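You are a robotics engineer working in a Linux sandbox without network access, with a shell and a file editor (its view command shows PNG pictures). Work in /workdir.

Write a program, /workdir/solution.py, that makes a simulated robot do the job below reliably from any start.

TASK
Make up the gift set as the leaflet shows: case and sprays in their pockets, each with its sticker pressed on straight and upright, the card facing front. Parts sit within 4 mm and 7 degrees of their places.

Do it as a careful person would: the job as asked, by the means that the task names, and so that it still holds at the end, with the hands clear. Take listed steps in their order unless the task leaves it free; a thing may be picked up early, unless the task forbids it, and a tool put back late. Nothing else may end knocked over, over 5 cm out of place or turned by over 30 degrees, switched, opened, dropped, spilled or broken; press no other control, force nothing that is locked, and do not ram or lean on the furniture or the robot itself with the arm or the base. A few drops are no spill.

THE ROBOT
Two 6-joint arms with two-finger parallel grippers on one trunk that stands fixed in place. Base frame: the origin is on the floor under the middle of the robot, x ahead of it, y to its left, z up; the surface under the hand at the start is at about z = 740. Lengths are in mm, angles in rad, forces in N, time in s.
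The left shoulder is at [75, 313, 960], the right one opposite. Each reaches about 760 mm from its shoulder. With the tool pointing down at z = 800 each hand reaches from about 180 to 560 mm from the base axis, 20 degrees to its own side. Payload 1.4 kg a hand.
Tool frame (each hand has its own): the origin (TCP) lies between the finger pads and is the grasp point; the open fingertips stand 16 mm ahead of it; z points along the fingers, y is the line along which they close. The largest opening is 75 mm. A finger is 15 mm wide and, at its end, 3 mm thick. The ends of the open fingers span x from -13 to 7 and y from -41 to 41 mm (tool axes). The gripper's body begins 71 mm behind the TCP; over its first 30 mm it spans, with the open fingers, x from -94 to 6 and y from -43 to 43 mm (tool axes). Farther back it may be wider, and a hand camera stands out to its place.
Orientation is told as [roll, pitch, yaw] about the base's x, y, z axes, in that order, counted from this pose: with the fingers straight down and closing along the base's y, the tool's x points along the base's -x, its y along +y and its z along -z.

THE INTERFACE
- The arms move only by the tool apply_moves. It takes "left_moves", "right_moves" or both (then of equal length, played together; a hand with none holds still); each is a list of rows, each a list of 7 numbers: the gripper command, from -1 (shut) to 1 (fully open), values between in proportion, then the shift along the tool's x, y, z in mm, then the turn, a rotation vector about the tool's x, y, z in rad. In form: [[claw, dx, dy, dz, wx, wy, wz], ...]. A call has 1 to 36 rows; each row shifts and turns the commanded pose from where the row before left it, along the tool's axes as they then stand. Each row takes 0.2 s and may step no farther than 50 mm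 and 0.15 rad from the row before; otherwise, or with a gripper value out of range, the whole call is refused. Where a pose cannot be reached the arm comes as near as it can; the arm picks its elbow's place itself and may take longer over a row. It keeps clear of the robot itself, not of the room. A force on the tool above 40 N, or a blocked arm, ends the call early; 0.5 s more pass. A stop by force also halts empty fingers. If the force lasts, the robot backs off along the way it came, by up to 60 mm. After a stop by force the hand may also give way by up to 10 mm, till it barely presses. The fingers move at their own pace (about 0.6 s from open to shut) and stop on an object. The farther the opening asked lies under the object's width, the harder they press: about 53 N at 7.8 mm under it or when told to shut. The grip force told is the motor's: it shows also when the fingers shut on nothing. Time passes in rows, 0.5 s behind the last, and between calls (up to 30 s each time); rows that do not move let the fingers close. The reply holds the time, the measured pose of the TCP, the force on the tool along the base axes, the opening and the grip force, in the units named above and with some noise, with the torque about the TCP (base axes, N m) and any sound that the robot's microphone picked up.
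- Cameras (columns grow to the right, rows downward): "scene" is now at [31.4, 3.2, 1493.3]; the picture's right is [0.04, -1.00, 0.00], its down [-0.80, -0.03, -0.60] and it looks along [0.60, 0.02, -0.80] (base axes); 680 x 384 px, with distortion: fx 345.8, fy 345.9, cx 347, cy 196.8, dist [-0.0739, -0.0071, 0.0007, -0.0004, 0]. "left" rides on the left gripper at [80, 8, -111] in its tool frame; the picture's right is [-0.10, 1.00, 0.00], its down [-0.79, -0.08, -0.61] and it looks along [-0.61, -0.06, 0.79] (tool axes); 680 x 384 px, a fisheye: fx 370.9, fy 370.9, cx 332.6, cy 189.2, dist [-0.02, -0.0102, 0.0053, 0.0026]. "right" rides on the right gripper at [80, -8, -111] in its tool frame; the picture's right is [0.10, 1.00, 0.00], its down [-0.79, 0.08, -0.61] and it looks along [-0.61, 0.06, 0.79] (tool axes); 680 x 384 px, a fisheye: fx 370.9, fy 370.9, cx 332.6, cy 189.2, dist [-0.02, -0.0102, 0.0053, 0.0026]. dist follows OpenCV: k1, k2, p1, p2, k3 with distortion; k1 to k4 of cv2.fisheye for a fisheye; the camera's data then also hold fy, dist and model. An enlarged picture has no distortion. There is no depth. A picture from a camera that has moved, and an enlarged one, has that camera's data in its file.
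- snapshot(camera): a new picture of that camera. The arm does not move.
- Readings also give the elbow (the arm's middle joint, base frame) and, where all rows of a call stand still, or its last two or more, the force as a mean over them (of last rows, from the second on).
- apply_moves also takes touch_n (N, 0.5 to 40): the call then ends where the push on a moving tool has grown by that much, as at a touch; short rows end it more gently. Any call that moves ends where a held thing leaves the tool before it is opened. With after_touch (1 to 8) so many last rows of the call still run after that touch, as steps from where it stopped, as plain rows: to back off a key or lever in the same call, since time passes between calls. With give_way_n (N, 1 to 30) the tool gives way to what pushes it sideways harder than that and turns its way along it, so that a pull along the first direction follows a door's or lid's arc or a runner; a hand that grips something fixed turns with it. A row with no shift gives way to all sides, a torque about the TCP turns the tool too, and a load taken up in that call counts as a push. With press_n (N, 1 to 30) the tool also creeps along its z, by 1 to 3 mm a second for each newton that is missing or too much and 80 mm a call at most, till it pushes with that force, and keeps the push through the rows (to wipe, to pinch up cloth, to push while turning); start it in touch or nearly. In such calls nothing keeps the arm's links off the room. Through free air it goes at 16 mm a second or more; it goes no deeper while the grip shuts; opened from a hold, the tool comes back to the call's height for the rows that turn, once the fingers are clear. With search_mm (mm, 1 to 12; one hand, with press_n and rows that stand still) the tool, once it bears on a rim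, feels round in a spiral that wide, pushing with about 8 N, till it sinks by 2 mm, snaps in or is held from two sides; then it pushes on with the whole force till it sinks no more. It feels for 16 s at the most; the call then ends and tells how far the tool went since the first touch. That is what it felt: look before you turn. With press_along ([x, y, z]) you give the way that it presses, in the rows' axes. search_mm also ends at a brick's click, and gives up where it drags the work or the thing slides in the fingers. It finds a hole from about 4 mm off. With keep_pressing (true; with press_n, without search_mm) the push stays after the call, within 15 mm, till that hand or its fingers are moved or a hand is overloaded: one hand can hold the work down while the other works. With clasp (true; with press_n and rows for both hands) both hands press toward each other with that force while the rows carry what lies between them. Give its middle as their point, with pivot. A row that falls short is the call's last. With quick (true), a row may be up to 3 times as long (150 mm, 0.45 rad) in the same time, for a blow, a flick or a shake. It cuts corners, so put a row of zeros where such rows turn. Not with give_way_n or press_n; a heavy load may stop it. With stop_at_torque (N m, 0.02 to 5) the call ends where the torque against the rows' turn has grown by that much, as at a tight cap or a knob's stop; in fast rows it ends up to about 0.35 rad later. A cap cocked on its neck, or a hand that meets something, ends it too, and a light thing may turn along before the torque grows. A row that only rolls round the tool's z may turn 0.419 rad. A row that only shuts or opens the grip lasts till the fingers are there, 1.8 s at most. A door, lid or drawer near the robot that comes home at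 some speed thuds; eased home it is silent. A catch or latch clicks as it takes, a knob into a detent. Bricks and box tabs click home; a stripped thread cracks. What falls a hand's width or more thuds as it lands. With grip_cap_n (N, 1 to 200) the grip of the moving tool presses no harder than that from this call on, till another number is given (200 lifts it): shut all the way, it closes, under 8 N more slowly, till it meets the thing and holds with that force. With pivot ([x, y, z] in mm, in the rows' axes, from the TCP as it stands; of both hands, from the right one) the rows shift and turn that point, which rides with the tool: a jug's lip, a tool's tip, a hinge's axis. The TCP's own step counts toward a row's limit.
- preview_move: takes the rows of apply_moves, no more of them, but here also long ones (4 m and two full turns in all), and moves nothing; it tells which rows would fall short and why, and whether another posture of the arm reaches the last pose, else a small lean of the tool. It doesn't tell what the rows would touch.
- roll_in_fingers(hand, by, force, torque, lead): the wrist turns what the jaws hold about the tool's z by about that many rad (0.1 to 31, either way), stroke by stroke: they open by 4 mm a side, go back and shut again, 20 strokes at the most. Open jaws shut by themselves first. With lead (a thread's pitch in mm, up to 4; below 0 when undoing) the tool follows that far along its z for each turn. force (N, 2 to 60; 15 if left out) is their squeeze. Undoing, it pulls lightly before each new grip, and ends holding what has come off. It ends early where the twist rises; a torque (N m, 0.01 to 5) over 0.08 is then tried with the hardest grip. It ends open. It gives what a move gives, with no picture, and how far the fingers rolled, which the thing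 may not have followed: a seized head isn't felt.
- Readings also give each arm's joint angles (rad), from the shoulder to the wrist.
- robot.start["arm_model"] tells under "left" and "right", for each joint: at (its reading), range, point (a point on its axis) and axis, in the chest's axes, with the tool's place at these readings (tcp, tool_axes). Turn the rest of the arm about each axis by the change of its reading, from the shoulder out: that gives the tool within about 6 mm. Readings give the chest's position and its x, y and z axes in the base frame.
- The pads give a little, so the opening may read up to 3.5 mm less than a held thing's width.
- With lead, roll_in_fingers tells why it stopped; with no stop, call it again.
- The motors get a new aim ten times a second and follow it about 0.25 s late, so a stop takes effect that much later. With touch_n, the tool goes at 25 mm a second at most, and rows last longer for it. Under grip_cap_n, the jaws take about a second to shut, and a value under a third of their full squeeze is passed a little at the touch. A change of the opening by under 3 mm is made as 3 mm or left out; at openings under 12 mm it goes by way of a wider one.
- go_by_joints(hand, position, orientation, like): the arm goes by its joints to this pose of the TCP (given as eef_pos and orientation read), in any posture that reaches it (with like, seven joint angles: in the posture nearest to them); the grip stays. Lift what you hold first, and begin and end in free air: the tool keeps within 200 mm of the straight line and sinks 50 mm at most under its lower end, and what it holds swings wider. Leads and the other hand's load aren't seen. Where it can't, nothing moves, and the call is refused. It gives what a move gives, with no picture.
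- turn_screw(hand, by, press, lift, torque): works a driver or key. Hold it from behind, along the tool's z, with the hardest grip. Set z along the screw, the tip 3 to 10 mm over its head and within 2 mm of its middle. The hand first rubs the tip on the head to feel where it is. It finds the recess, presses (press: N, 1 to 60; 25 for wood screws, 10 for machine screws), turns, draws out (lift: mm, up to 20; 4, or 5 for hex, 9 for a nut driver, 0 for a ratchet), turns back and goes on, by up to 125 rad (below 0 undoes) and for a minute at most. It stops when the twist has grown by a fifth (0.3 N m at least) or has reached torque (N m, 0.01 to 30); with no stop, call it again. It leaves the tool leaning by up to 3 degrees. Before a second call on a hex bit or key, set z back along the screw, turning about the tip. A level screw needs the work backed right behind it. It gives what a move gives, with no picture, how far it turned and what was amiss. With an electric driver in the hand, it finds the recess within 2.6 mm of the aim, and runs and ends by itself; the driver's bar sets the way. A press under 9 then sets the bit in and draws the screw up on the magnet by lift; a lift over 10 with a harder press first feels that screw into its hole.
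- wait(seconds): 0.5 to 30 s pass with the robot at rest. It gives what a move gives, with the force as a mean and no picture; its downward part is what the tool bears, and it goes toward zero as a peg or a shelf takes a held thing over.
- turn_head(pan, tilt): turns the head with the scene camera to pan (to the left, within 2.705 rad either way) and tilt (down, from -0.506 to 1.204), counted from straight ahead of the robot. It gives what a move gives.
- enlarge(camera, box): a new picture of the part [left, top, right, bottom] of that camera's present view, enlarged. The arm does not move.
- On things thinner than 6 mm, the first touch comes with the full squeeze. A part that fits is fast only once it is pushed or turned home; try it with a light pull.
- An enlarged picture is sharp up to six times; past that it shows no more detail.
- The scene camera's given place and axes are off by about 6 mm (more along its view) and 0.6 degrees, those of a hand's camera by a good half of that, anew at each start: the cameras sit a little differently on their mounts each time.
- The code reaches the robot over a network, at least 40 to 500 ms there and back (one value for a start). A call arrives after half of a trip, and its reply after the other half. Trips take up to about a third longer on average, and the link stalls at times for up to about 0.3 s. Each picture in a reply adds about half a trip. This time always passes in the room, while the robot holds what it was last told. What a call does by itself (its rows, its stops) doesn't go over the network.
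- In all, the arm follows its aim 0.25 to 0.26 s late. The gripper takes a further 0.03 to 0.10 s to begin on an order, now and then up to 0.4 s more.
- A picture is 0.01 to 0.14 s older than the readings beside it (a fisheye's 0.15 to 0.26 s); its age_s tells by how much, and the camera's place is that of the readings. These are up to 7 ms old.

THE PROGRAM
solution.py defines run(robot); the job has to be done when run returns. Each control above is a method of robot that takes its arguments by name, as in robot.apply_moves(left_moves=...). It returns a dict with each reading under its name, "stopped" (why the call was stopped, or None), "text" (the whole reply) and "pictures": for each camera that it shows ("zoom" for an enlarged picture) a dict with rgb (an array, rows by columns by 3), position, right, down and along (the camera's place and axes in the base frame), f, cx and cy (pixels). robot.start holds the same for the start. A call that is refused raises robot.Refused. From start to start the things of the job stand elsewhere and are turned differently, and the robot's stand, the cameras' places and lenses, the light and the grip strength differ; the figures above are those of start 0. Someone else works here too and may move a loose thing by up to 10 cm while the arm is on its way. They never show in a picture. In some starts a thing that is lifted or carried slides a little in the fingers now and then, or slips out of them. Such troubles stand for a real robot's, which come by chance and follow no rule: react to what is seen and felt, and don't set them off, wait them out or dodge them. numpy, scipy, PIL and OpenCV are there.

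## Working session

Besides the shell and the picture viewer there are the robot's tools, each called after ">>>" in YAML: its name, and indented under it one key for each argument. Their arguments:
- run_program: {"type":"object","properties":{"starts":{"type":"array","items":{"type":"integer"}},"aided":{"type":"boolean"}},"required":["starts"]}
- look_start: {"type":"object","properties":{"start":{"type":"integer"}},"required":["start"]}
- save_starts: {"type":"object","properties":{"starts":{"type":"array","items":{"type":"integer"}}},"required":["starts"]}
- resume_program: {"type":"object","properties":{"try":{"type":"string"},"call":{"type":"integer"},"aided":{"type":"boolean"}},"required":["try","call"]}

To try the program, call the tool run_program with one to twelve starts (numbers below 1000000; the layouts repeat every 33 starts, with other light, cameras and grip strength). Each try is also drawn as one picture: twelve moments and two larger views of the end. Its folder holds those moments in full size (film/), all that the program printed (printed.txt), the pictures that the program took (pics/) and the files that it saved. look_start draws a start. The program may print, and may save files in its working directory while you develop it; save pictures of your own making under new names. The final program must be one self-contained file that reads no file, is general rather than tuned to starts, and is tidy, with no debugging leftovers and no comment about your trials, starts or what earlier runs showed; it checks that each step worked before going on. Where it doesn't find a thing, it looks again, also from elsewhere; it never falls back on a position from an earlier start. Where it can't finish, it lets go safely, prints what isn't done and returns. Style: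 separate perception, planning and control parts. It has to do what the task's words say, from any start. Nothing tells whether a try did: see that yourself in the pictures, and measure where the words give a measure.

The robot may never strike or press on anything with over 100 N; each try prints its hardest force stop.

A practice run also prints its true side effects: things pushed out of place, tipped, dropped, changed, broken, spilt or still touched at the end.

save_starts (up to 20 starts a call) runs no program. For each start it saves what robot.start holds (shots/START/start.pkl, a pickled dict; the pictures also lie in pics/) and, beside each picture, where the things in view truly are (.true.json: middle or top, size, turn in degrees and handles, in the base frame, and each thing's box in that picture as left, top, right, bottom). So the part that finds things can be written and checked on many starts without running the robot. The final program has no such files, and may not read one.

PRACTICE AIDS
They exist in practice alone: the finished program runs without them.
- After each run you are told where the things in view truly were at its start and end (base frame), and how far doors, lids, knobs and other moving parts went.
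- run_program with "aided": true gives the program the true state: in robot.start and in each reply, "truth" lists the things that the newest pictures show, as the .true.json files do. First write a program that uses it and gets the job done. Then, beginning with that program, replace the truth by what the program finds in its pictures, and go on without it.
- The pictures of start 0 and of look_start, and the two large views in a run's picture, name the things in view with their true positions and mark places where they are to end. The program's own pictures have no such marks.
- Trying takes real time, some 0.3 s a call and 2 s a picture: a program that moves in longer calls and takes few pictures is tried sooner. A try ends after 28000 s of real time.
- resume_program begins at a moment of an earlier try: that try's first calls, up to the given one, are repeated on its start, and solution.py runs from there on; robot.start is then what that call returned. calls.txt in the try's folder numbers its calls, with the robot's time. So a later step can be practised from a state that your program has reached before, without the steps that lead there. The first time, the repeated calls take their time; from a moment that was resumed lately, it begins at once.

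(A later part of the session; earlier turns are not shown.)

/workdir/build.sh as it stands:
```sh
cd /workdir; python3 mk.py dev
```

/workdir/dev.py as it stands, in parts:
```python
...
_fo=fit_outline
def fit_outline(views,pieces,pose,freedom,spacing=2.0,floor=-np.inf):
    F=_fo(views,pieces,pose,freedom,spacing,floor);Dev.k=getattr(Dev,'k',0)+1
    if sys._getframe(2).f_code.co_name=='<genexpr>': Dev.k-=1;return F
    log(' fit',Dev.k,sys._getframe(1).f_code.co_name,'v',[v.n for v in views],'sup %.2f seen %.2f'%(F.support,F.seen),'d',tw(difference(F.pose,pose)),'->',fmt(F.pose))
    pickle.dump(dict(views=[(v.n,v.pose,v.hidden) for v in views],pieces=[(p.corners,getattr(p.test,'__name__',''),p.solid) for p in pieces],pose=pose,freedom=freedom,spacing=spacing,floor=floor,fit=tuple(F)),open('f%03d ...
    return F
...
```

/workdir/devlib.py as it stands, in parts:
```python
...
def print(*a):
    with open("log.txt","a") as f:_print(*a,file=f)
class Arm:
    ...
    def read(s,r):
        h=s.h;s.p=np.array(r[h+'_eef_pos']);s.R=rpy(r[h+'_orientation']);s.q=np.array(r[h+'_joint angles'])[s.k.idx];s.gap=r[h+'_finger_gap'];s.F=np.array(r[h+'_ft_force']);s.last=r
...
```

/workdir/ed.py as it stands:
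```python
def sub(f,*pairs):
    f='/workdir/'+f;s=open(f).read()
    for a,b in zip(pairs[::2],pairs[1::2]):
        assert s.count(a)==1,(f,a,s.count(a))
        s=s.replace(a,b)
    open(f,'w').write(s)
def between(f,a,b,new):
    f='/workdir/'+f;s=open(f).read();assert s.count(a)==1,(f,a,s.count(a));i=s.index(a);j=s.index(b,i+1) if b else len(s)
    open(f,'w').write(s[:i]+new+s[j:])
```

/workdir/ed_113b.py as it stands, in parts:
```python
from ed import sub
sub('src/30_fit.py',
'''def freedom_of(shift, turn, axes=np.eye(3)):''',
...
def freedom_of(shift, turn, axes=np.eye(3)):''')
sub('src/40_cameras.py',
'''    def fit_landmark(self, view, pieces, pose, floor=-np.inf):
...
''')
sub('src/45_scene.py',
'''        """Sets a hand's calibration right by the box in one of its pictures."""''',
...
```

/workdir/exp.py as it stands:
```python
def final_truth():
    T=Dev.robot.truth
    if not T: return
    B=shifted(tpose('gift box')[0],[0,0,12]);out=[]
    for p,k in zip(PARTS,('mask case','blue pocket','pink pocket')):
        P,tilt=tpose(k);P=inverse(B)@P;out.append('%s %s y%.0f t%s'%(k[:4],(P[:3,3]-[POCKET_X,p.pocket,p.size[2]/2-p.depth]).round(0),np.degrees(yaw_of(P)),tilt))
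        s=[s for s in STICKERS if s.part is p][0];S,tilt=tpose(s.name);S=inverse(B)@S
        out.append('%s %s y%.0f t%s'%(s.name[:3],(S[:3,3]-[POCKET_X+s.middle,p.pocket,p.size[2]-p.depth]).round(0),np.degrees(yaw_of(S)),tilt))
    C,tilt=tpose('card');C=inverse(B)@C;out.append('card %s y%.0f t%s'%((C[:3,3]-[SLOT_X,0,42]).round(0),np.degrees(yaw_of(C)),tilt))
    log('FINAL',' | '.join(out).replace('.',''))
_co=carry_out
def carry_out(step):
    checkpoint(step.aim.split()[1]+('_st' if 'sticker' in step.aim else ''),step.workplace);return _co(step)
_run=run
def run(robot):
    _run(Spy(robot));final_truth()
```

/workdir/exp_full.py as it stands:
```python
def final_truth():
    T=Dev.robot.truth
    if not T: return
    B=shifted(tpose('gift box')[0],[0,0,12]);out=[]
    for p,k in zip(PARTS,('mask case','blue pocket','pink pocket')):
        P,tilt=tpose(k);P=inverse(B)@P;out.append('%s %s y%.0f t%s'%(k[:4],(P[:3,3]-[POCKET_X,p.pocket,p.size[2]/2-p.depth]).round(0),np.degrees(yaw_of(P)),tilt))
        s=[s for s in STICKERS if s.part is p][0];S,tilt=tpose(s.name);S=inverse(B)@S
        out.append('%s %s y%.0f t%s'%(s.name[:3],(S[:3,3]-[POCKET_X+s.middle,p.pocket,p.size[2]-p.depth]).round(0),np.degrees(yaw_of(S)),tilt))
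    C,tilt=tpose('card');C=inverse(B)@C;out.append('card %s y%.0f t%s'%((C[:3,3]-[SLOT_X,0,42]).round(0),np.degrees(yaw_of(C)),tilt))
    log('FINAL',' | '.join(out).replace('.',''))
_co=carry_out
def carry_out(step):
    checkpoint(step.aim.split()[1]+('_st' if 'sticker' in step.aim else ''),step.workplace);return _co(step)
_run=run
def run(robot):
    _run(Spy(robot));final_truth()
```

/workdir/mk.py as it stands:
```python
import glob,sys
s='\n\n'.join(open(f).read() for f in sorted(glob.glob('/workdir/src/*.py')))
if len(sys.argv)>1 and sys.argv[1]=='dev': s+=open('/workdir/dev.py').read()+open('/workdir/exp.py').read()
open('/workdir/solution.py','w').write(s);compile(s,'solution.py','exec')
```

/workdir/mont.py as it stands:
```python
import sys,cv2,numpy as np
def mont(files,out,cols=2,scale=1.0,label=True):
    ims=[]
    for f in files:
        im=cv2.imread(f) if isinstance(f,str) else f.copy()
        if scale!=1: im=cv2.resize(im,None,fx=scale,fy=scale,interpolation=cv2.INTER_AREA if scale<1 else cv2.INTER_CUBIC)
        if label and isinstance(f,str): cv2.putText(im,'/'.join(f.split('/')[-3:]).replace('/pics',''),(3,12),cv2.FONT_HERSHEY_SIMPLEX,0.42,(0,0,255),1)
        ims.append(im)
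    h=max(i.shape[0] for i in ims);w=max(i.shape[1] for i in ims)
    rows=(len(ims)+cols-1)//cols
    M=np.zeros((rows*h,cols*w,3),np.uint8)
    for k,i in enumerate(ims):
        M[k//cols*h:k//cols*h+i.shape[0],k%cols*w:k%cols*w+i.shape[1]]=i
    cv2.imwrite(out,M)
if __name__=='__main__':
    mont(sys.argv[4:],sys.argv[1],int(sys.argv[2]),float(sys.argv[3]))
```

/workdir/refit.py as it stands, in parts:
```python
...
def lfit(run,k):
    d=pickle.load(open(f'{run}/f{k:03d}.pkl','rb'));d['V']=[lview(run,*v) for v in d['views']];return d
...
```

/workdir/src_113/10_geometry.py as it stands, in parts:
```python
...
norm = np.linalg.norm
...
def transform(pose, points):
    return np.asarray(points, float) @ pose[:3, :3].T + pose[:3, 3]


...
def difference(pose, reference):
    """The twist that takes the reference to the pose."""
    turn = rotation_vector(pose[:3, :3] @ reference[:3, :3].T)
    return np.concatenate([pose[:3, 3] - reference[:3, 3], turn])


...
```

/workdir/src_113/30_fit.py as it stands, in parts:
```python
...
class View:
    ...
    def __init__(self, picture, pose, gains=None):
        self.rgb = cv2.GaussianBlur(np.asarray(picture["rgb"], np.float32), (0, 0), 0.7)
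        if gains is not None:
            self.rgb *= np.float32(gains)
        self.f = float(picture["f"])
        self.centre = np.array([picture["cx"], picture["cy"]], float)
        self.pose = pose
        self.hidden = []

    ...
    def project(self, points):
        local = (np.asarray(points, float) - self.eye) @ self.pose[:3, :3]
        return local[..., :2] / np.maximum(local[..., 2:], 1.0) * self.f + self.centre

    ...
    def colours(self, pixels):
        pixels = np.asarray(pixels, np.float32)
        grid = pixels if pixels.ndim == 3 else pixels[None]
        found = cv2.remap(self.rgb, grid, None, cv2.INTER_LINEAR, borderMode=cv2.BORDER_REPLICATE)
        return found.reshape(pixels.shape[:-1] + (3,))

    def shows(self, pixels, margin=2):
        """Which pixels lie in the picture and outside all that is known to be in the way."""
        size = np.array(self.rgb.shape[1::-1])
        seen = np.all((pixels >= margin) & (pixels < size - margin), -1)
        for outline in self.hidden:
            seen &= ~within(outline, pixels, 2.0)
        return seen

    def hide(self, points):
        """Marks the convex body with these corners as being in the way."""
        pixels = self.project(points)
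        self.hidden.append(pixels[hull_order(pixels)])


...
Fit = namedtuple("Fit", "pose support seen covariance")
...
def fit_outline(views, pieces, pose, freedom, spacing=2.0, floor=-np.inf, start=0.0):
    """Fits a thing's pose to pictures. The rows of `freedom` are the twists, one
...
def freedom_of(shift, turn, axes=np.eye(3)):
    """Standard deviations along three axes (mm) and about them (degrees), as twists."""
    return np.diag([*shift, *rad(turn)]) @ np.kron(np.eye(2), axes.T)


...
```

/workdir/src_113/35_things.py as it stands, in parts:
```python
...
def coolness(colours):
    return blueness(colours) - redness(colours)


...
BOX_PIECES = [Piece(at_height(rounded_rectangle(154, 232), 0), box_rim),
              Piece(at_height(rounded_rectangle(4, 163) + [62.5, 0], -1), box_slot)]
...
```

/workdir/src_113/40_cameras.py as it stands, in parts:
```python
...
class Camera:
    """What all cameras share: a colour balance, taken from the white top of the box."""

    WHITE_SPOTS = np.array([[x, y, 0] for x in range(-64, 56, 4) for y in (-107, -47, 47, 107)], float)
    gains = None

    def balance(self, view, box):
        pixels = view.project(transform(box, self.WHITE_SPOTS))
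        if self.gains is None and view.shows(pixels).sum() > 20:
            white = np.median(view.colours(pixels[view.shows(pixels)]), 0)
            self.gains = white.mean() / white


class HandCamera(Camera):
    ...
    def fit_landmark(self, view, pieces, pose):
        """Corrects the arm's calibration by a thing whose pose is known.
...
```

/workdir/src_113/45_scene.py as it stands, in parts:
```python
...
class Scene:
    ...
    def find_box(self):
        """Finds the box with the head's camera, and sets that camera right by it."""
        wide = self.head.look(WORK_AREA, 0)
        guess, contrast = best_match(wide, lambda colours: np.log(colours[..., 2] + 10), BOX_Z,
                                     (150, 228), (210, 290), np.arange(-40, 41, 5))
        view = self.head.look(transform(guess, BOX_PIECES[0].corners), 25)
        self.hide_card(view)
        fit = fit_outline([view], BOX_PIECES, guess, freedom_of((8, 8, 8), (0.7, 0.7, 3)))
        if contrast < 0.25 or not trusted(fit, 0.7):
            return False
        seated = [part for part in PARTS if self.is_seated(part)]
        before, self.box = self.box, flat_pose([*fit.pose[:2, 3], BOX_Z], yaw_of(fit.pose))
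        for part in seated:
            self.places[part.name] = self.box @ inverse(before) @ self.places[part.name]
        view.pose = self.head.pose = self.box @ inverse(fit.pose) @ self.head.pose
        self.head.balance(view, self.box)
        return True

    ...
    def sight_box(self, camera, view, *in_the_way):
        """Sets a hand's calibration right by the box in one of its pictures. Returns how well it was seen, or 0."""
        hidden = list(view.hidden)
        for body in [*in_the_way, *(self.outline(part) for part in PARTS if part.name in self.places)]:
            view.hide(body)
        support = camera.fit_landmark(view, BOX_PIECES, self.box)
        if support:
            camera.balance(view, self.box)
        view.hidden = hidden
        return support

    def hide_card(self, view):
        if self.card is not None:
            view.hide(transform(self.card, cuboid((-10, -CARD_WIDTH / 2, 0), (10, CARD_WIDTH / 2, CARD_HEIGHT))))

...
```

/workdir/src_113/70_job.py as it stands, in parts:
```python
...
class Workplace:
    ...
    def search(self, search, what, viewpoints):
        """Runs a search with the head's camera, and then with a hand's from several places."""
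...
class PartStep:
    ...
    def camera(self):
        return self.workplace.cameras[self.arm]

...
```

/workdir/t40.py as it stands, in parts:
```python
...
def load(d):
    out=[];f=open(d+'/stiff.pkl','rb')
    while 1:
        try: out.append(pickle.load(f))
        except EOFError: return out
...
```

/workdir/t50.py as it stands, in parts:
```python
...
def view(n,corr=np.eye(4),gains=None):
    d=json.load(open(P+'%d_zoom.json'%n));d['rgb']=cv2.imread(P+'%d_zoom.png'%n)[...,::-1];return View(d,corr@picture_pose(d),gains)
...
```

>>> run_program:
  starts: [21450,21451,21455,21457,21460,21464,21467,21472,21474,21475,21478,21479]

```text
start 21450: the program ran to its end; ended at 842 s after 567 calls; force stops 0; side effects: none; picture: runs/114_start21450/film.png
truly, at the start (base frame, mm): yellow mask case middle [494.0, 172.0, 759.0], turned 89.0 degrees; pink pocket spray middle [499.0, 347.0, 765.0], turned -95.0 degrees; blue pocket spray middle [476.0, 260.0, 765.0], turned 73.0 degrees; navy sticker middle [556.0, -260.0, 814.0], turned -90.0 degrees; green sticker middle [543.0, -320.0, 814.0], turned -90.0 degrees; orange sticker middle [543.0, -200.0, 814.0], turned -90.0 degrees; yellow greeting card middle [628.0, 290.0, 811.0], turned -90.0 degrees; pen pot middle [-15.0, 630.0, 799.0], turned 180.0 degrees; sticker peel block middle [572.0, -260.0, 781.0], turned -90.0 degrees
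truly, at the end (base frame, mm): yellow mask case middle [490.0, 5.0, 774.0], turned -90.0 degrees; pink pocket spray middle [488.0, 79.0, 777.0], turned -90.0 degrees; blue pocket spray middle [489.0, -86.0, 777.0], turned -90.0 degrees; navy sticker middle [489.0, 4.0, 785.0], turned -90.0 degrees; green sticker middle [467.0, 86.0, 794.0], turned -90.0 degrees; orange sticker middle [468.0, -80.0, 794.0], turned -91.0 degrees; yellow greeting card middle [565.0, 4.0, 814.0], turned -90.0 degrees; pen pot middle [-15.0, 630.0, 799.0], turned 180.0 degrees; sticker peel block middle [571.0, -260.0, 781.0], turned -90.0 degrees
The gift set is made up.

start 21451: the program ran to its end; ended at 870 s after 449 calls; force stops 0; side effects: none; picture: runs/114_start21451/film.png
truly, at the start (base frame, mm): yellow mask case middle [490.0, 142.0, 759.0], turned -88.0 degrees; pink pocket spray middle [480.0, 334.0, 765.0], turned 9.0 degrees; blue pocket spray middle [496.0, 219.0, 765.0], turned -86.0 degrees; navy sticker middle [556.0, -310.0, 814.0], turned -90.0 degrees; green sticker middle [543.0, -370.0, 814.0], turned -90.0 degrees; orange sticker middle [543.0, -250.0, 814.0], turned -90.0 degrees; yellow greeting card middle [628.0, 240.0, 811.0], turned -90.0 degrees; pen pot middle [-15.0, 580.0, 799.0], turned 180.0 degrees; sticker peel block middle [572.0, -310.0, 781.0], turned -90.0 degrees
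truly, at the end (base frame, mm): yellow mask case middle [488.0, -47.0, 774.0], turned -90.0 degrees; pink pocket spray middle [489.0, 29.0, 777.0], turned -90.0 degrees; blue pocket spray middle [489.0, -136.0, 777.0], turned -90.0 degrees; navy sticker middle [487.0, -46.0, 785.0], turned -90.0 degrees; green sticker middle [466.0, 37.0, 794.0], turned -90.0 degrees; orange sticker middle [468.0, -128.0, 794.0], turned -90.0 degrees; yellow greeting card middle [562.0, -46.0, 814.0], turned -90.0 degrees; pen pot middle [-15.0, 580.0, 799.0], turned 180.0 degrees; sticker peel block middle [572.0, -310.0, 781.0], turned -90.0 degrees
The gift set is made up.

start 21455: the program ran to its end; ended at 796 s after 483 calls; force stops 0; side effects: none; picture: runs/114_start21455/film.png
truly, at the start (base frame, mm): yellow mask case middle [490.0, 142.0, 759.0], turned -88.0 degrees; pink pocket spray middle [503.0, 337.0, 765.0], turned 28.0 degrees; blue pocket spray middle [496.0, 219.0, 765.0], turned -86.0 degrees; navy sticker middle [556.0, -310.0, 814.0], turned -90.0 degrees; green sticker middle [543.0, -370.0, 814.0], turned -90.0 degrees; orange sticker middle [543.0, -250.0, 814.0], turned -90.0 degrees; yellow greeting card middle [628.0, 240.0, 811.0], turned -90.0 degrees; pen pot middle [-15.0, 580.0, 799.0], turned 180.0 degrees; sticker peel block middle [572.0, -310.0, 781.0], turned -90.0 degrees
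truly, at the end (base frame, mm): yellow mask case middle [487.0, -47.0, 774.0], turned -90.0 degrees; pink pocket spray middle [488.0, 29.0, 777.0], turned -90.0 degrees; blue pocket spray middle [487.0, -136.0, 777.0], turned -90.0 degrees; navy sticker middle [485.0, -47.0, 785.0], turned -90.0 degrees; green sticker middle [467.0, 37.0, 794.0], turned -90.0 degrees; orange sticker middle [467.0, -129.0, 794.0], turned -89.0 degrees; yellow greeting card middle [561.0, -47.0, 814.0], turned -90.0 degrees; pen pot middle [-15.0, 580.0, 799.0], turned 180.0 degrees; sticker peel block middle [571.0, -310.0, 781.0], turned -90.0 degrees
The gift set is made up.

start 21457: the program ran to its end; ended at 731 s after 452 calls; force stops 0; side effects: none; picture: runs/114_start21457/film.png
truly, at the start (base frame, mm): yellow mask case middle [490.0, 192.0, 759.0], turned -88.0 degrees; pink pocket spray middle [499.0, 347.0, 765.0], turned -95.0 degrees; blue pocket spray middle [496.0, 269.0, 765.0], turned -86.0 degrees; navy sticker middle [556.0, -260.0, 814.0], turned -90.0 degrees; green sticker middle [543.0, -320.0, 814.0], turned -90.0 degrees; orange sticker middle [543.0, -200.0, 814.0], turned -90.0 degrees; yellow greeting card middle [627.0, 290.0, 811.0], turned -90.0 degrees; pen pot middle [-15.0, 630.0, 799.0], turned 180.0 degrees; sticker peel block middle [572.0, -260.0, 781.0], turned -90.0 degrees
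truly, at the end (base frame, mm): yellow mask case middle [489.0, 5.0, 774.0], turned -90.0 degrees; pink pocket spray middle [489.0, 79.0, 777.0], turned -91.0 degrees; blue pocket spray middle [489.0, -86.0, 777.0], turned -90.0 degrees; navy sticker middle [489.0, 5.0, 785.0], turned -90.0 degrees; green sticker middle [468.0, 87.0, 794.0], turned -90.0 degrees; orange sticker middle [469.0, -78.0, 794.0], turned -90.0 degrees; yellow greeting card middle [565.0, 5.0, 814.0], turned -90.0 degrees; pen pot middle [-15.0, 630.0, 799.0], turned 180.0 degrees; sticker peel block middle [572.0, -260.0, 781.0], turned -90.0 degrees
The gift set is made up.

start 21460: the program ran to its end; ended at 948 s after 483 calls; force stops 0; side effects: none; picture: runs/114_start21460/film.png
truly, at the start (base frame, mm): yellow mask case middle [490.0, 242.0, 759.0], turned -88.0 degrees; pink pocket spray middle [470.0, 401.0, 765.0], turned 97.0 degrees; blue pocket spray middle [496.0, 319.0, 765.0], turned -86.0 degrees; navy sticker middle [556.0, -210.0, 814.0], turned -90.0 degrees; green sticker middle [543.0, -270.0, 814.0], turned -90.0 degrees; orange sticker middle [543.0, -150.0, 814.0], turned -90.0 degrees; yellow greeting card middle [628.0, 340.0, 811.0], turned -90.0 degrees; pen pot middle [-15.0, 680.0, 799.0], turned 180.0 degrees; sticker peel block middle [572.0, -210.0, 781.0], turned -90.0 degrees
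truly, at the end (base frame, mm): yellow mask case middle [490.0, 56.0, 774.0], turned -90.0 degrees; pink pocket spray middle [489.0, 131.0, 777.0], turned -90.0 degrees; blue pocket spray middle [489.0, -34.0, 777.0], turned -90.0 degrees; navy sticker middle [489.0, 55.0, 785.0], turned -90.0 degrees; green sticker middle [468.0, 138.0, 794.0], turned -90.0 degrees; orange sticker middle [467.0, -27.0, 794.0], turned -89.0 degrees; yellow greeting card middle [564.0, 55.0, 814.0], turned -90.0 degrees; pen pot middle [-15.0, 680.0, 799.0], turned 180.0 degrees; sticker peel block middle [570.0, -210.0, 781.0], turned -90.0 degrees
The gift set is made up.

start 21464: the program ran to its end; ended at 831 s after 448 calls; force stops 0; side effects: none; picture: runs/114_start21464/film.png
truly, at the start (base frame, mm): yellow mask case middle [490.0, 242.0, 759.0], turned -88.0 degrees; pink pocket spray middle [514.0, 420.0, 765.0], turned 20.0 degrees; blue pocket spray middle [496.0, 319.0, 765.0], turned -86.0 degrees; navy sticker middle [556.0, -210.0, 814.0], turned -90.0 degrees; green sticker middle [543.0, -270.0, 814.0], turned -90.0 degrees; orange sticker middle [543.0, -150.0, 814.0], turned -90.0 degrees; yellow greeting card middle [628.0, 340.0, 811.0], turned -90.0 degrees; pen pot middle [-15.0, 680.0, 799.0], turned 180.0 degrees; sticker peel block middle [572.0, -210.0, 781.0], turned -90.0 degrees
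truly, at the end (base frame, mm): yellow mask case middle [489.0, 55.0, 774.0], turned -90.0 degrees; pink pocket spray middle [488.0, 130.0, 777.0], turned -90.0 degrees; blue pocket spray middle [489.0, -35.0, 777.0], turned -90.0 degrees; navy sticker middle [487.0, 56.0, 785.0], turned -89.0 degrees; green sticker middle [466.0, 138.0, 794.0], turned -90.0 degrees; orange sticker middle [467.0, -27.0, 794.0], turned -90.0 degrees; yellow greeting card middle [563.0, 55.0, 814.0], turned -90.0 degrees; pen pot middle [-15.0, 680.0, 799.0], turned 180.0 degrees; sticker peel block middle [571.0, -210.0, 781.0], turned -90.0 degrees
The gift set is made up.

start 21467: the program ran to its end; ended at 877 s after 453 calls; force stops 0; side effects: none; picture: runs/114_start21467/film.png
truly, at the start (base frame, mm): yellow mask case middle [490.0, 192.0, 759.0], turned -88.0 degrees; pink pocket spray middle [499.0, 347.0, 765.0], turned -95.0 degrees; blue pocket spray middle [496.0, 269.0, 765.0], turned -86.0 degrees; navy sticker middle [556.0, -260.0, 814.0], turned -90.0 degrees; green sticker middle [543.0, -320.0, 814.0], turned -90.0 degrees; orange sticker middle [543.0, -200.0, 814.0], turned -90.0 degrees; yellow greeting card middle [628.0, 290.0, 811.0], turned -90.0 degrees; gift box middle [500.0, 5.0, 760.0], turned -90.0 degrees; gift set board middle [545.0, 5.0, 753.0], turned -90.0 degrees; sticker peel block middle [572.0, -260.0, 781.0], turned -90.0 degrees
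truly, at the end (base frame, mm): yellow mask case middle [490.0, 5.0, 774.0], turned -90.0 degrees; pink pocket spray middle [488.0, 80.0, 777.0], turned -90.0 degrees; blue pocket spray middle [488.0, -85.0, 777.0], turned -90.0 degrees; navy sticker middle [490.0, 4.0, 785.0], turned -90.0 degrees; green sticker middle [467.0, 88.0, 794.0], turned -90.0 degrees; orange sticker middle [466.0, -77.0, 794.0], turned -90.0 degrees; yellow greeting card middle [565.0, 5.0, 814.0], turned -90.0 degrees; pen pot middle [-15.0, 630.0, 799.0], turned 180.0 degrees; sticker peel block middle [571.0, -260.0, 781.0], turned -90.0 degrees
The gift set is made up.

start 21472: the program ran to its end; ended at 873 s after 483 calls; force stops 0; side effects: none; picture: runs/114_start21472/film.png
truly, at the start (base frame, mm): yellow mask case middle [490.0, 242.0, 759.0], turned -88.0 degrees; pink pocket spray middle [500.0, 397.0, 765.0], turned -95.0 degrees; blue pocket spray middle [496.0, 319.0, 765.0], turned -86.0 degrees; navy sticker middle [556.0, -210.0, 814.0], turned -90.0 degrees; green sticker middle [543.0, -270.0, 814.0], turned -90.0 degrees; orange sticker middle [543.0, -150.0, 814.0], turned -90.0 degrees; yellow greeting card middle [628.0, 340.0, 811.0], turned -90.0 degrees; pen pot middle [-15.0, 680.0, 799.0], turned 180.0 degrees; sticker peel block middle [572.0, -210.0, 781.0], turned -90.0 degrees
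truly, at the end (base frame, mm): yellow mask case middle [490.0, 55.0, 774.0], turned -90.0 degrees; pink pocket spray middle [490.0, 130.0, 777.0], turned -90.0 degrees; blue pocket spray middle [489.0, -36.0, 777.0], turned -90.0 degrees; navy sticker middle [488.0, 57.0, 785.0], turned -90.0 degrees; green sticker middle [468.0, 136.0, 794.0], turned -90.0 degrees; orange sticker middle [470.0, -31.0, 794.0], turned -90.0 degrees; yellow greeting card middle [564.0, 55.0, 814.0], turned -90.0 degrees; pen pot middle [-15.0, 680.0, 799.0], turned 180.0 degrees; sticker peel block middle [570.0, -209.0, 781.0], turned -90.0 degrees
The gift set is made up.

start 21474: the program ran to its end; ended at 59 s after 43 calls; force stops 0; side effects: none; picture: runs/114_start21474/film.png
truly, at the start (base frame, mm): yellow mask case middle [492.0, 175.0, 759.0], turned 95.0 degrees; pink pocket spray middle [499.0, 347.0, 765.0], turned -95.0 degrees; blue pocket spray middle [496.0, 269.0, 765.0], turned -86.0 degrees; navy sticker middle [556.0, -260.0, 814.0], turned -90.0 degrees; green sticker middle [543.0, -320.0, 814.0], turned -90.0 degrees; orange sticker middle [543.0, -200.0, 814.0], turned -90.0 degrees; yellow greeting card middle [627.0, 290.0, 811.0], turned -90.0 degrees; sticker peel block middle [572.0, -260.0, 781.0], turned -90.0 degrees; gift box middle [500.0, 5.0, 760.0], turned -90.0 degrees; gift set board middle [545.0, 5.0, 753.0], turned -90.0 degrees
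truly, at the end (base frame, mm): yellow mask case middle [492.0, 175.0, 759.0], turned 95.0 degrees; pink pocket spray middle [499.0, 347.0, 765.0], turned -95.0 degrees; blue pocket spray middle [496.0, 269.0, 765.0], turned -86.0 degrees; navy sticker middle [556.0, -260.0, 814.0], turned -90.0 degrees; green sticker middle [543.0, -320.0, 814.0], turned -90.0 degrees; orange sticker middle [543.0, -200.0, 814.0], turned -90.0 degrees; yellow greeting card middle [627.0, 290.0, 811.0], turned -90.0 degrees; gift box middle [500.0, 5.0, 760.0], turned -90.0 degrees; gift set board middle [545.0, 5.0, 753.0], turned -90.0 degrees; sticker peel block middle [572.0, -260.0, 781.0], turned -90.0 degrees; gift set leaflet middle [806.0, 19.0, 873.0], turned -89.0 degrees
Stopped: the left hand's camera does not see the gift box.
Not done: the yellow case in its pocket.
Not done: the blue spray in its pocket.
Not done: the pink spray in its pocket.
Not done: the green sticker on the pink spray.
Not done: the navy sticker on the yellow case.
Not done: the orange sticker on the blue spray.
Not done: the card in its slot.

start 21475: the program ran to its end; ended at 848 s after 501 calls; force stops 0; side effects: none; picture: runs/114_start21475/film.png
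truly, at the start (base frame, mm): yellow mask case middle [490.0, 192.0, 759.0], turned -88.0 degrees; pink pocket spray middle [509.0, 371.0, 765.0], turned 84.0 degrees; blue pocket spray middle [496.0, 269.0, 765.0], turned -86.0 degrees; navy sticker middle [556.0, -260.0, 814.0], turned -90.0 degrees; green sticker middle [543.0, -320.0, 814.0], turned -90.0 degrees; orange sticker middle [543.0, -200.0, 814.0], turned -90.0 degrees; yellow greeting card middle [628.0, 290.0, 811.0], turned -90.0 degrees; pen pot middle [-15.0, 630.0, 799.0], turned 180.0 degrees; sticker peel block middle [572.0, -260.0, 781.0], turned -90.0 degrees
truly, at the end (base frame, mm): yellow mask case middle [488.0, 6.0, 774.0], turned -90.0 degrees; pink pocket spray middle [487.0, 80.0, 777.0], turned -90.0 degrees; blue pocket spray middle [488.0, -85.0, 777.0], turned -90.0 degrees; navy sticker middle [486.0, 5.0, 785.0], turned -90.0 degrees; green sticker middle [467.0, 88.0, 794.0], turned -90.0 degrees; orange sticker middle [467.0, -77.0, 794.0], turned -90.0 degrees; yellow greeting card middle [565.0, 5.0, 814.0], turned -90.0 degrees; pen pot middle [-15.0, 630.0, 799.0], turned 180.0 degrees; sticker peel block middle [570.0, -260.0, 781.0], turned -90.0 degrees
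The gift set is made up.

start 21478: the program ran to its end; ended at 877 s after 576 calls; force stops 0; side effects: none; picture: runs/114_start21478/film.png
truly, at the start (base frame, mm): yellow mask case middle [507.0, 286.0, 759.0], turned 95.0 degrees; pink pocket spray middle [493.0, 476.0, 765.0], turned 52.0 degrees; blue pocket spray middle [496.0, 369.0, 765.0], turned -86.0 degrees; navy sticker middle [556.0, -160.0, 814.0], turned -90.0 degrees; green sticker middle [543.0, -220.0, 814.0], turned -90.0 degrees; orange sticker middle [543.0, -100.0, 814.0], turned -90.0 degrees; yellow greeting card middle [628.0, 390.0, 811.0], turned -90.0 degrees; pen pot middle [-15.0, 730.0, 799.0], turned 180.0 degrees; sticker peel block middle [572.0, -160.0, 781.0], turned -90.0 degrees
truly, at the end (base frame, mm): yellow mask case middle [490.0, 105.0, 774.0], turned -90.0 degrees; pink pocket spray middle [489.0, 179.0, 777.0], turned -90.0 degrees; blue pocket spray middle [489.0, 14.0, 777.0], turned -90.0 degrees; navy sticker middle [490.0, 105.0, 785.0], turned -90.0 degrees; green sticker middle [468.0, 186.0, 794.0], turned -90.0 degrees; orange sticker middle [468.0, 23.0, 794.0], turned -90.0 degrees; yellow greeting card middle [565.0, 105.0, 814.0], turned -90.0 degrees; pen pot middle [-15.0, 730.0, 799.0], turned 180.0 degrees; sticker peel block middle [571.0, -159.0, 781.0], turned -90.0 degrees; gift box middle [501.0, 104.0, 760.0], turned -90.0 degrees
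The gift set is made up.

start 21479: the program ran to its end; ended at 820 s after 531 calls; force stops 0; side effects: none; picture: runs/114_start21479/film.png
truly, at the start (base frame, mm): yellow mask case middle [514.0, 232.0, 759.0], turned 104.0 degrees; pink pocket spray middle [510.0, 420.0, 765.0], turned -31.0 degrees; blue pocket spray middle [496.0, 319.0, 765.0], turned -86.0 degrees; navy sticker middle [556.0, -210.0, 814.0], turned -90.0 degrees; green sticker middle [543.0, -270.0, 814.0], turned -90.0 degrees; orange sticker middle [543.0, -150.0, 814.0], turned -90.0 degrees; yellow greeting card middle [628.0, 340.0, 811.0], turned -90.0 degrees; pen pot middle [-15.0, 680.0, 799.0], turned 180.0 degrees; sticker peel block middle [572.0, -210.0, 781.0], turned -90.0 degrees
truly, at the end (base frame, mm): yellow mask case middle [490.0, 56.0, 774.0], turned -90.0 degrees; pink pocket spray middle [488.0, 131.0, 777.0], turned -90.0 degrees; blue pocket spray middle [488.0, -35.0, 777.0], turned -90.0 degrees; navy sticker middle [489.0, 55.0, 785.0], turned -90.0 degrees; green sticker middle [466.0, 138.0, 794.0], turned -90.0 degrees; orange sticker middle [467.0, -27.0, 794.0], turned -90.0 degrees; yellow greeting card middle [566.0, 56.0, 814.0], turned -90.0 degrees; pen pot middle [-15.0, 680.0, 799.0], turned 180.0 degrees; sticker peel block middle [570.0, -210.0, 781.0], turned -90.0 degrees
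The gift set is made up.
```

```bash
cd /workdir; cp solution.py final_114.py; ls runs/114_start21474/pics | head -60; cat runs/114_start21474/calls.txt | cut -c1-120 | sed -n 20,45p
```

```text
000_left.json
000_left.png
000_right.json
000_right.png
000_scene.json
000_scene.png
003_zoom.json
003_zoom.png
007_zoom.json
007_zoom.png
010_scene.json
010_scene.png
011_zoom.json
011_zoom.png
012_zoom.json
012_zoom.png
013_zoom.json
013_zoom.png
014_zoom.json
014_zoom.png
015_zoom.json
015_zoom.png
016_zoom.json
016_zoom.png
017_zoom.json
017_zoom.png
019_zoom.json
019_zoom.png
020_zoom.json
020_zoom.png
021_zoom.json
021_zoom.png
022_zoom.json
022_zoom.png
023_zoom.json
023_zoom.png
024_zoom.json
024_zoom.png
025_zoom.json
025_zoom.png
026_zoom.json
026_zoom.png
027_zoom.json
027_zoom.png
030_zoom.json
030_zoom.png
032_zoom.json
032_zoom.png
035_zoom.json
035_zoom.png
036_zoom.json
036_zoom.png
039_zoom.json
039_zoom.png
040_zoom.json
040_zoom.png
042_zoom.json
042_zoom.png
045_zoom.json
045_zoom.png
20 16.1 s enlarge
21 16.6 s enlarge
22 17.0 s enlarge
23 17.5 s enlarge
24 17.9 s enlarge
25 18.6 s enlarge
26 23.6 s apply_moves
27 23.8 s enlarge
28 28.0 s apply_moves
29 28.3 s enlarge
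30 32.6 s apply_moves
31 32.8 s enlarge
32 33.1 s enlarge
33 39.1 s apply_moves
34 39.4 s enlarge
35 39.9 s enlarge
36 43.5 s apply_moves
37 43.8 s enlarge
38 50.0 s apply_moves
39 50.2 s enlarge
40 54.2 s apply_moves
41 54.5 s enlarge
42 58.8 s apply_moves
43 59.0 s enlarge
```

```bash
cd /workdir; python3 - <<'E'
import cv2,numpy as np
from mont import mont
d='runs/114_start21474/pics/'
ims=[cv2.resize(cv2.imread(d+n+'.png'),(480,400),interpolation=cv2.INTER_AREA) for n in ('000_left','000_right','003_zoom','030_zoom','032_zoom','036_zoom')]
mont(ims,'m.png',3,1.0,False)
E
```

```text
(no output)
```

View /workdir/m.png

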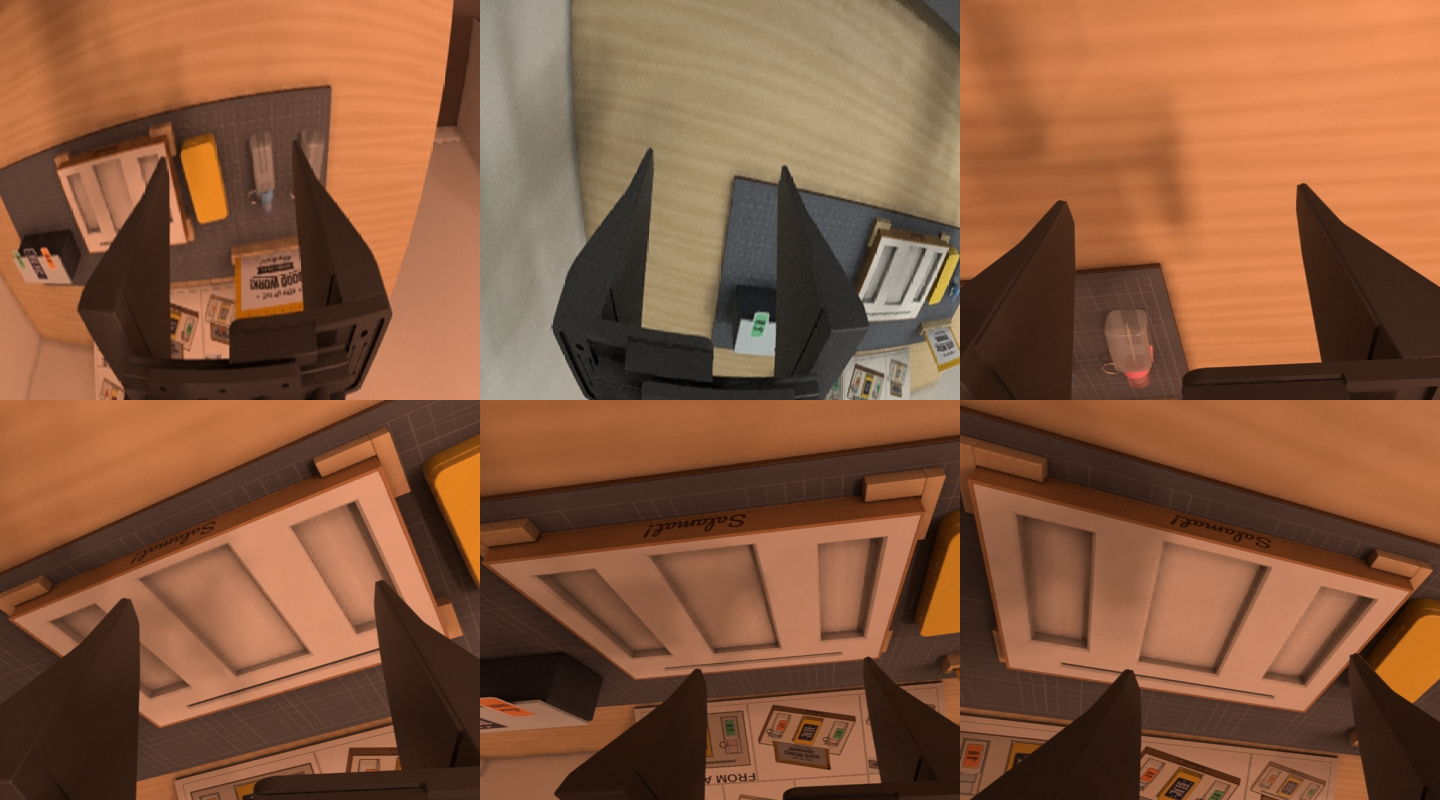

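```bash
cd /workdir; cat > ed_115.py <<'E'
from ed import sub
sub('src/30_fit.py',
'''        self.rgb = cv2.GaussianBlur(np.asarray(picture["rgb"], np.float32), (0, 0), 0.7)
        if gains is not None:
            self.rgb *= np.float32(gains)
''','''        self.gains = np.ones(3) if gains is None else gains
        self.rgb = cv2.GaussianBlur(np.asarray(picture["rgb"], np.float32), (0, 0), 0.7) * np.float32(self.gains)
''',
'''    def hide(self, points):
''','''    def whiten(self, points):
        """Shifts the colours so that most of these points are white. Returns whether enough of them show."""
        pixels = self.project(points)
        pixels = pixels[self.shows(pixels)]
        if len(pixels) > 20:
            white = np.median(self.colours(pixels), 0) + 1e-3
            self.rgb *= white.mean() / white
            self.gains = self.gains * white.mean() / white
        return len(pixels) > 20

    def hide(self, points):
''')
sub('src/40_cameras.py',
'''    WHITE_SPOTS = np.array([[x, y, 0] for x in range(-64, 56, 4) for y in (-107, -47, 47, 107)], float)
    gains = None

    def balance(self, view, box):
        pixels = view.project(transform(box, self.WHITE_SPOTS))
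        if self.gains is None and view.shows(pixels).sum() > 20:
            white = np.median(view.colours(pixels[view.shows(pixels)]), 0)
            self.gains = white.mean() / white
''','''    MIDDLE_SPOTS = np.array([[x, y, 0] for x in range(-50, 51, 10) for y in range(-90, 91, 10)], float)
    WHITE_SPOTS = np.array([[x, y, 0] for x in range(-64, 56, 4) for y in (-107, -47, 47, 107)], float)
    gains = None

    def balance_roughly(self, view, box):
        """Takes the worst of the cast out of a view in which the box has yet to be found."""
        if self.gains is None:
            view.whiten(transform(box, self.MIDDLE_SPOTS))

    def balance(self, view, box):
        if self.gains is None and view.whiten(transform(box, self.WHITE_SPOTS)):
            self.gains = view.gains
''')
sub('src/45_scene.py',
'''        self.hide_card(view)
        fit = fit_outline([view], BOX_PIECES, guess, freedom_of((8, 8, 8), (0.7, 0.7, 3)))
''','''        self.hide_card(view)
        self.head.balance_roughly(view, guess)
        fit = fit_outline([view], BOX_PIECES, guess, freedom_of((8, 8, 8), (0.7, 0.7, 3)))
''',
'''        support = camera.fit_landmark(view, BOX_PIECES, self.box)
''','''        camera.balance_roughly(view, self.box)
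        support = camera.fit_landmark(view, BOX_PIECES, self.box)
''')
E
python3 ed_115.py
cat > t59.py <<'E'
# first box fits with and without the rough balance; exposure and cast statistics
from refit import *
from multiprocessing import Pool
def one(f):
    run=f[:-8];out=[]
    L=open(f).read().split('\n')
    for l in L[:40]:
        m=re.search(r' fit (\d+) (find_box|fit_landmark|fit_from_all_sides) v ',l)
        if not m: continue
        try: d=lfit(run,int(m[1]))
        except Exception: continue
        v=d['V'][0]
        if pickle.load(open(f'{run}/v{v.n:03d}.pkl','rb'))['gains'] is not None: continue
        fr=np.array(d['freedom']);F=Fit(*d['fit']);P=v.project(transform(F.pose,Camera.WHITE_SPOTS));w=np.median(v.colours(P[v.shows(P)]),0)
        Camera().balance_roughly(v,d['pose'])
        G=(fit_outline if m[2]=='find_box' else fit_from_all_sides)([v],BOX_PIECES,d['pose'],fr)
        out.append((run[5:],m[2],w,F.support,G.support,norm(difference(F.pose,G.pose)[:3])))
    return out
if __name__=='__main__':
    seen={}
    for f in sorted(glob.glob('runs/0[7-9][0-9]_*/log.txt')+glob.glob('runs/1*/log.txt')): seen[f.split('start')[1]]=f
    with Pool(2) as p: O=sum(p.map(one,list(seen.values())),[])
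    print(len(seen),len(O))
    for k in ('find_box','fit_landmark'):
        R=[o for o in O if o[1]==k];W=np.array([o[2] for o in R])
        print(k,len(R),'support before',np.percentile([o[3] for o in R],[0,1,5,50]).round(2).tolist(),'after',np.percentile([o[4] for o in R],[0,1,5,50]).round(2).tolist())
        print('  level',np.percentile(W.mean(1),[0,1,5,50,95,99,100]),'coolness',np.percentile(coolness(W),[0,1,5,50,95,100]).round(2).tolist(),'clipped',(W.max(1)>250).sum())
        for o in R:
            if o[4]<.88 or o[5]>3 or o[2].max()>250: print('   ',o[0],o[2],'%.2f %.2f %.1f'%o[3:])
E
OMP_NUM_THREADS=1 timeout 570 python3 t59.py
```

```text
156 471
find_box 158 support before [0.99, 0.99, 0.99, 0.99] after [0.99, 0.99, 0.99, 0.99]
  level [137.1 139.9 148.9 178.1 212.6 233.4 249.5] coolness [-0.22, -0.21, -0.19, -0.08, 0.02, 0.06] clipped 2
    091_start10047 [254.4 253.9 240.1] 0.99 0.99 0.0
    091_start9980 [252.2 248.3 241.4] 1.00 1.00 0.0
fit_landmark 313 support before [0.29, 0.49, 0.93, 0.99] after [0.3, 0.54, 0.94, 0.99]
  level [121.2 129.2 142.9 169.8 220.2 254.3 254.6] coolness [-0.41, -0.23, -0.18, -0.09, 0.02, 0.1] clipped 6
    084_start7328 [254.3 254.3 254.4] 0.46 0.45 8.5
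    084_start7328 [254.4 254.3 254.2] 0.32 0.33 33.8
    084_start7328 [254.5 254.5 254.5] 0.29 0.30 0.0
    084_start7328 [254.5 254.5 254.5] 0.47 0.50 1.5
    084_start7335 [164.5 166.5 154.2] 0.87 0.87 0.0
    085_start7361 [254.7 254.7 254.5] 1.00 1.00 0.0
    098_start20135 [167.  170.4 160.4] 0.86 0.86 0.0
    100_start20168 [251.7 239.9 218.7] 0.98 0.98 0.0
    112_start21167 [140.8 134.6 123.2] 0.73 1.00 28.5
```

```bash
cd /workdir; cp exp_full.py exp.py; sh build.sh; python3 lint.py solution.py | head -5
```

```text
attrs stored never read {'__doc__'}
top unused {'os', 'time', 'restore'}
class attr unused Dev tag
method unused _P persistent_id
method unused _U persistent_load
```

>>> run_program:
  starts: [21474,21472]
  aided: true

```text
start 21474: the program ran to its end; ended at 25 s after 27 calls; force stops 0; side effects: none; picture: runs/115_start21474/film.png
truly, at the start (base frame, mm): yellow mask case middle [492.0, 175.0, 759.0], turned 95.0 degrees; pink pocket spray middle [499.0, 347.0, 765.0], turned -95.0 degrees; blue pocket spray middle [496.0, 269.0, 765.0], turned -86.0 degrees; navy sticker middle [556.0, -260.0, 814.0], turned -90.0 degrees; green sticker middle [543.0, -320.0, 814.0], turned -90.0 degrees; orange sticker middle [543.0, -200.0, 814.0], turned -90.0 degrees; yellow greeting card middle [627.0, 290.0, 811.0], turned -90.0 degrees; sticker peel block middle [572.0, -260.0, 781.0], turned -90.0 degrees; gift box middle [500.0, 5.0, 760.0], turned -90.0 degrees; gift set board middle [545.0, 5.0, 753.0], turned -90.0 degrees
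truly, at the end (base frame, mm): yellow mask case middle [492.0, 175.0, 759.0], turned 95.0 degrees; pink pocket spray middle [499.0, 347.0, 765.0], turned -95.0 degrees; blue pocket spray middle [496.0, 269.0, 765.0], turned -86.0 degrees; navy sticker middle [556.0, -260.0, 814.0], turned -90.0 degrees; green sticker middle [543.0, -320.0, 814.0], turned -90.0 degrees; orange sticker middle [543.0, -200.0, 814.0], turned -90.0 degrees; yellow greeting card middle [627.0, 290.0, 811.0], turned -90.0 degrees; gift box middle [500.0, 5.0, 760.0], turned -90.0 degrees; gift set board middle [545.0, 5.0, 753.0], turned -90.0 degrees; sticker peel block middle [572.0, -260.0, 781.0], turned -90.0 degrees; gift set leaflet middle [806.0, 19.0, 873.0], turned -89.0 degrees
Stopped: fit_outline() got an unexpected keyword argument 'start'.
Not done: the yellow case in its pocket.
Not done: the blue spray in its pocket.
Not done: the pink spray in its pocket.
Not done: the green sticker on the pink spray.
Not done: the navy sticker on the yellow case.
Not done: the orange sticker on the blue spray.
Not done: the card in its slot.

start 21472: the program ran to its end; ended at 27 s after 27 calls; force stops 0; side effects: none; picture: runs/115_start21472/film.png
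truly, at the start (base frame, mm): yellow mask case middle [490.0, 242.0, 759.0], turned -88.0 degrees; pink pocket spray middle [500.0, 397.0, 765.0], turned -95.0 degrees; blue pocket spray middle [496.0, 319.0, 765.0], turned -86.0 degrees; navy sticker middle [556.0, -210.0, 814.0], turned -90.0 degrees; green sticker middle [543.0, -270.0, 814.0], turned -90.0 degrees; orange sticker middle [543.0, -150.0, 814.0], turned -90.0 degrees; yellow greeting card middle [628.0, 340.0, 811.0], turned -90.0 degrees; pen pot middle [-15.0, 680.0, 799.0], turned 180.0 degrees; sticker peel block middle [572.0, -210.0, 781.0], turned -90.0 degrees
truly, at the end (base frame, mm): yellow mask case middle [490.0, 242.0, 759.0], turned -88.0 degrees; pink pocket spray middle [500.0, 397.0, 765.0], turned -95.0 degrees; blue pocket spray middle [496.0, 319.0, 765.0], turned -86.0 degrees; navy sticker middle [556.0, -210.0, 814.0], turned -90.0 degrees; green sticker middle [543.0, -270.0, 814.0], turned -90.0 degrees; orange sticker middle [543.0, -150.0, 814.0], turned -90.0 degrees; yellow greeting card middle [628.0, 340.0, 811.0], turned -90.0 degrees; gift box middle [500.0, 55.0, 760.0], turned -90.0 degrees; gift set board middle [545.0, 55.0, 753.0], turned -90.0 degrees; sticker peel block middle [572.0, -210.0, 781.0], turned -90.0 degrees; gift set leaflet middle [821.0, 13.0, 873.0], turned -90.0 degrees
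Stopped: fit_outline() got an unexpected keyword argument 'start'.
Not done: the yellow case in its pocket.
Not done: the blue spray in its pocket.
Not done: the pink spray in its pocket.
Not done: the green sticker on the pink spray.
Not done: the navy sticker on the yellow case.
Not done: the orange sticker on the blue spray.
Not done: the card in its slot.
```

```bash
cd /workdir; python3 - <<'E'
from ed import sub
sub('dev.py','def fit_outline(views,pieces,pose,freedom,spacing=2.0,floor=-np.inf):','def fit_outline(views,pieces,pose,freedom,spacing=2.0,floor=-np.inf,start=0.0):','F=_fo(views,pieces,pose,freedom,spacing,floor);','F=_fo(views,pieces,pose,freedom,spacing,floor,start);')
E
sh build.sh
```

```text
(no output)
```

>>> run_program:
  starts: [21474,21472]
  aided: true

```text
start 21474: the program ran to its end; ended at 883 s after 503 calls; force stops 0; side effects: none; picture: runs/116_start21474/film.png
truly, at the start (base frame, mm): yellow mask case middle [492.0, 175.0, 759.0], turned 95.0 degrees; pink pocket spray middle [499.0, 347.0, 765.0], turned -95.0 degrees; blue pocket spray middle [496.0, 269.0, 765.0], turned -86.0 degrees; navy sticker middle [556.0, -260.0, 814.0], turned -90.0 degrees; green sticker middle [543.0, -320.0, 814.0], turned -90.0 degrees; orange sticker middle [543.0, -200.0, 814.0], turned -90.0 degrees; yellow greeting card middle [627.0, 290.0, 811.0], turned -90.0 degrees; sticker peel block middle [572.0, -260.0, 781.0], turned -90.0 degrees; gift box middle [500.0, 5.0, 760.0], turned -90.0 degrees; gift set board middle [545.0, 5.0, 753.0], turned -90.0 degrees
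truly, at the end (base frame, mm): yellow mask case middle [490.0, 5.0, 774.0], turned -90.0 degrees; pink pocket spray middle [489.0, 80.0, 777.0], turned -90.0 degrees; blue pocket spray middle [488.0, -85.0, 777.0], turned -90.0 degrees; navy sticker middle [488.0, 5.0, 785.0], turned -90.0 degrees; green sticker middle [467.0, 87.0, 794.0], turned -90.0 degrees; orange sticker middle [466.0, -77.0, 794.0], turned -90.0 degrees; yellow greeting card middle [562.0, 5.0, 814.0], turned -90.0 degrees; sticker peel block middle [572.0, -260.0, 781.0], turned -90.0 degrees
The gift set is made up.

start 21472: the program ran to its end; ended at 929 s after 526 calls; force stops 0; side effects: none; picture: runs/116_start21472/film.png
truly, at the start (base frame, mm): yellow mask case middle [490.0, 242.0, 759.0], turned -88.0 degrees; pink pocket spray middle [500.0, 397.0, 765.0], turned -95.0 degrees; blue pocket spray middle [496.0, 319.0, 765.0], turned -86.0 degrees; navy sticker middle [556.0, -210.0, 814.0], turned -90.0 degrees; green sticker middle [543.0, -270.0, 814.0], turned -90.0 degrees; orange sticker middle [543.0, -150.0, 814.0], turned -90.0 degrees; yellow greeting card middle [628.0, 340.0, 811.0], turned -90.0 degrees; pen pot middle [-15.0, 680.0, 799.0], turned 180.0 degrees; sticker peel block middle [572.0, -210.0, 781.0], turned -90.0 degrees
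truly, at the end (base frame, mm): yellow mask case middle [490.0, 55.0, 774.0], turned -90.0 degrees; pink pocket spray middle [488.0, 130.0, 777.0], turned -90.0 degrees; blue pocket spray middle [488.0, -35.0, 777.0], turned -90.0 degrees; navy sticker middle [489.0, 54.0, 785.0], turned -91.0 degrees; green sticker middle [467.0, 136.0, 794.0], turned -88.0 degrees; orange sticker middle [466.0, -27.0, 794.0], turned -90.0 degrees; yellow greeting card middle [565.0, 55.0, 814.0], turned -90.0 degrees; pen pot middle [-15.0, 680.0, 799.0], turned 180.0 degrees; sticker peel block middle [571.0, -210.0, 781.0], turned -90.0 degrees
The gift set is made up.
```

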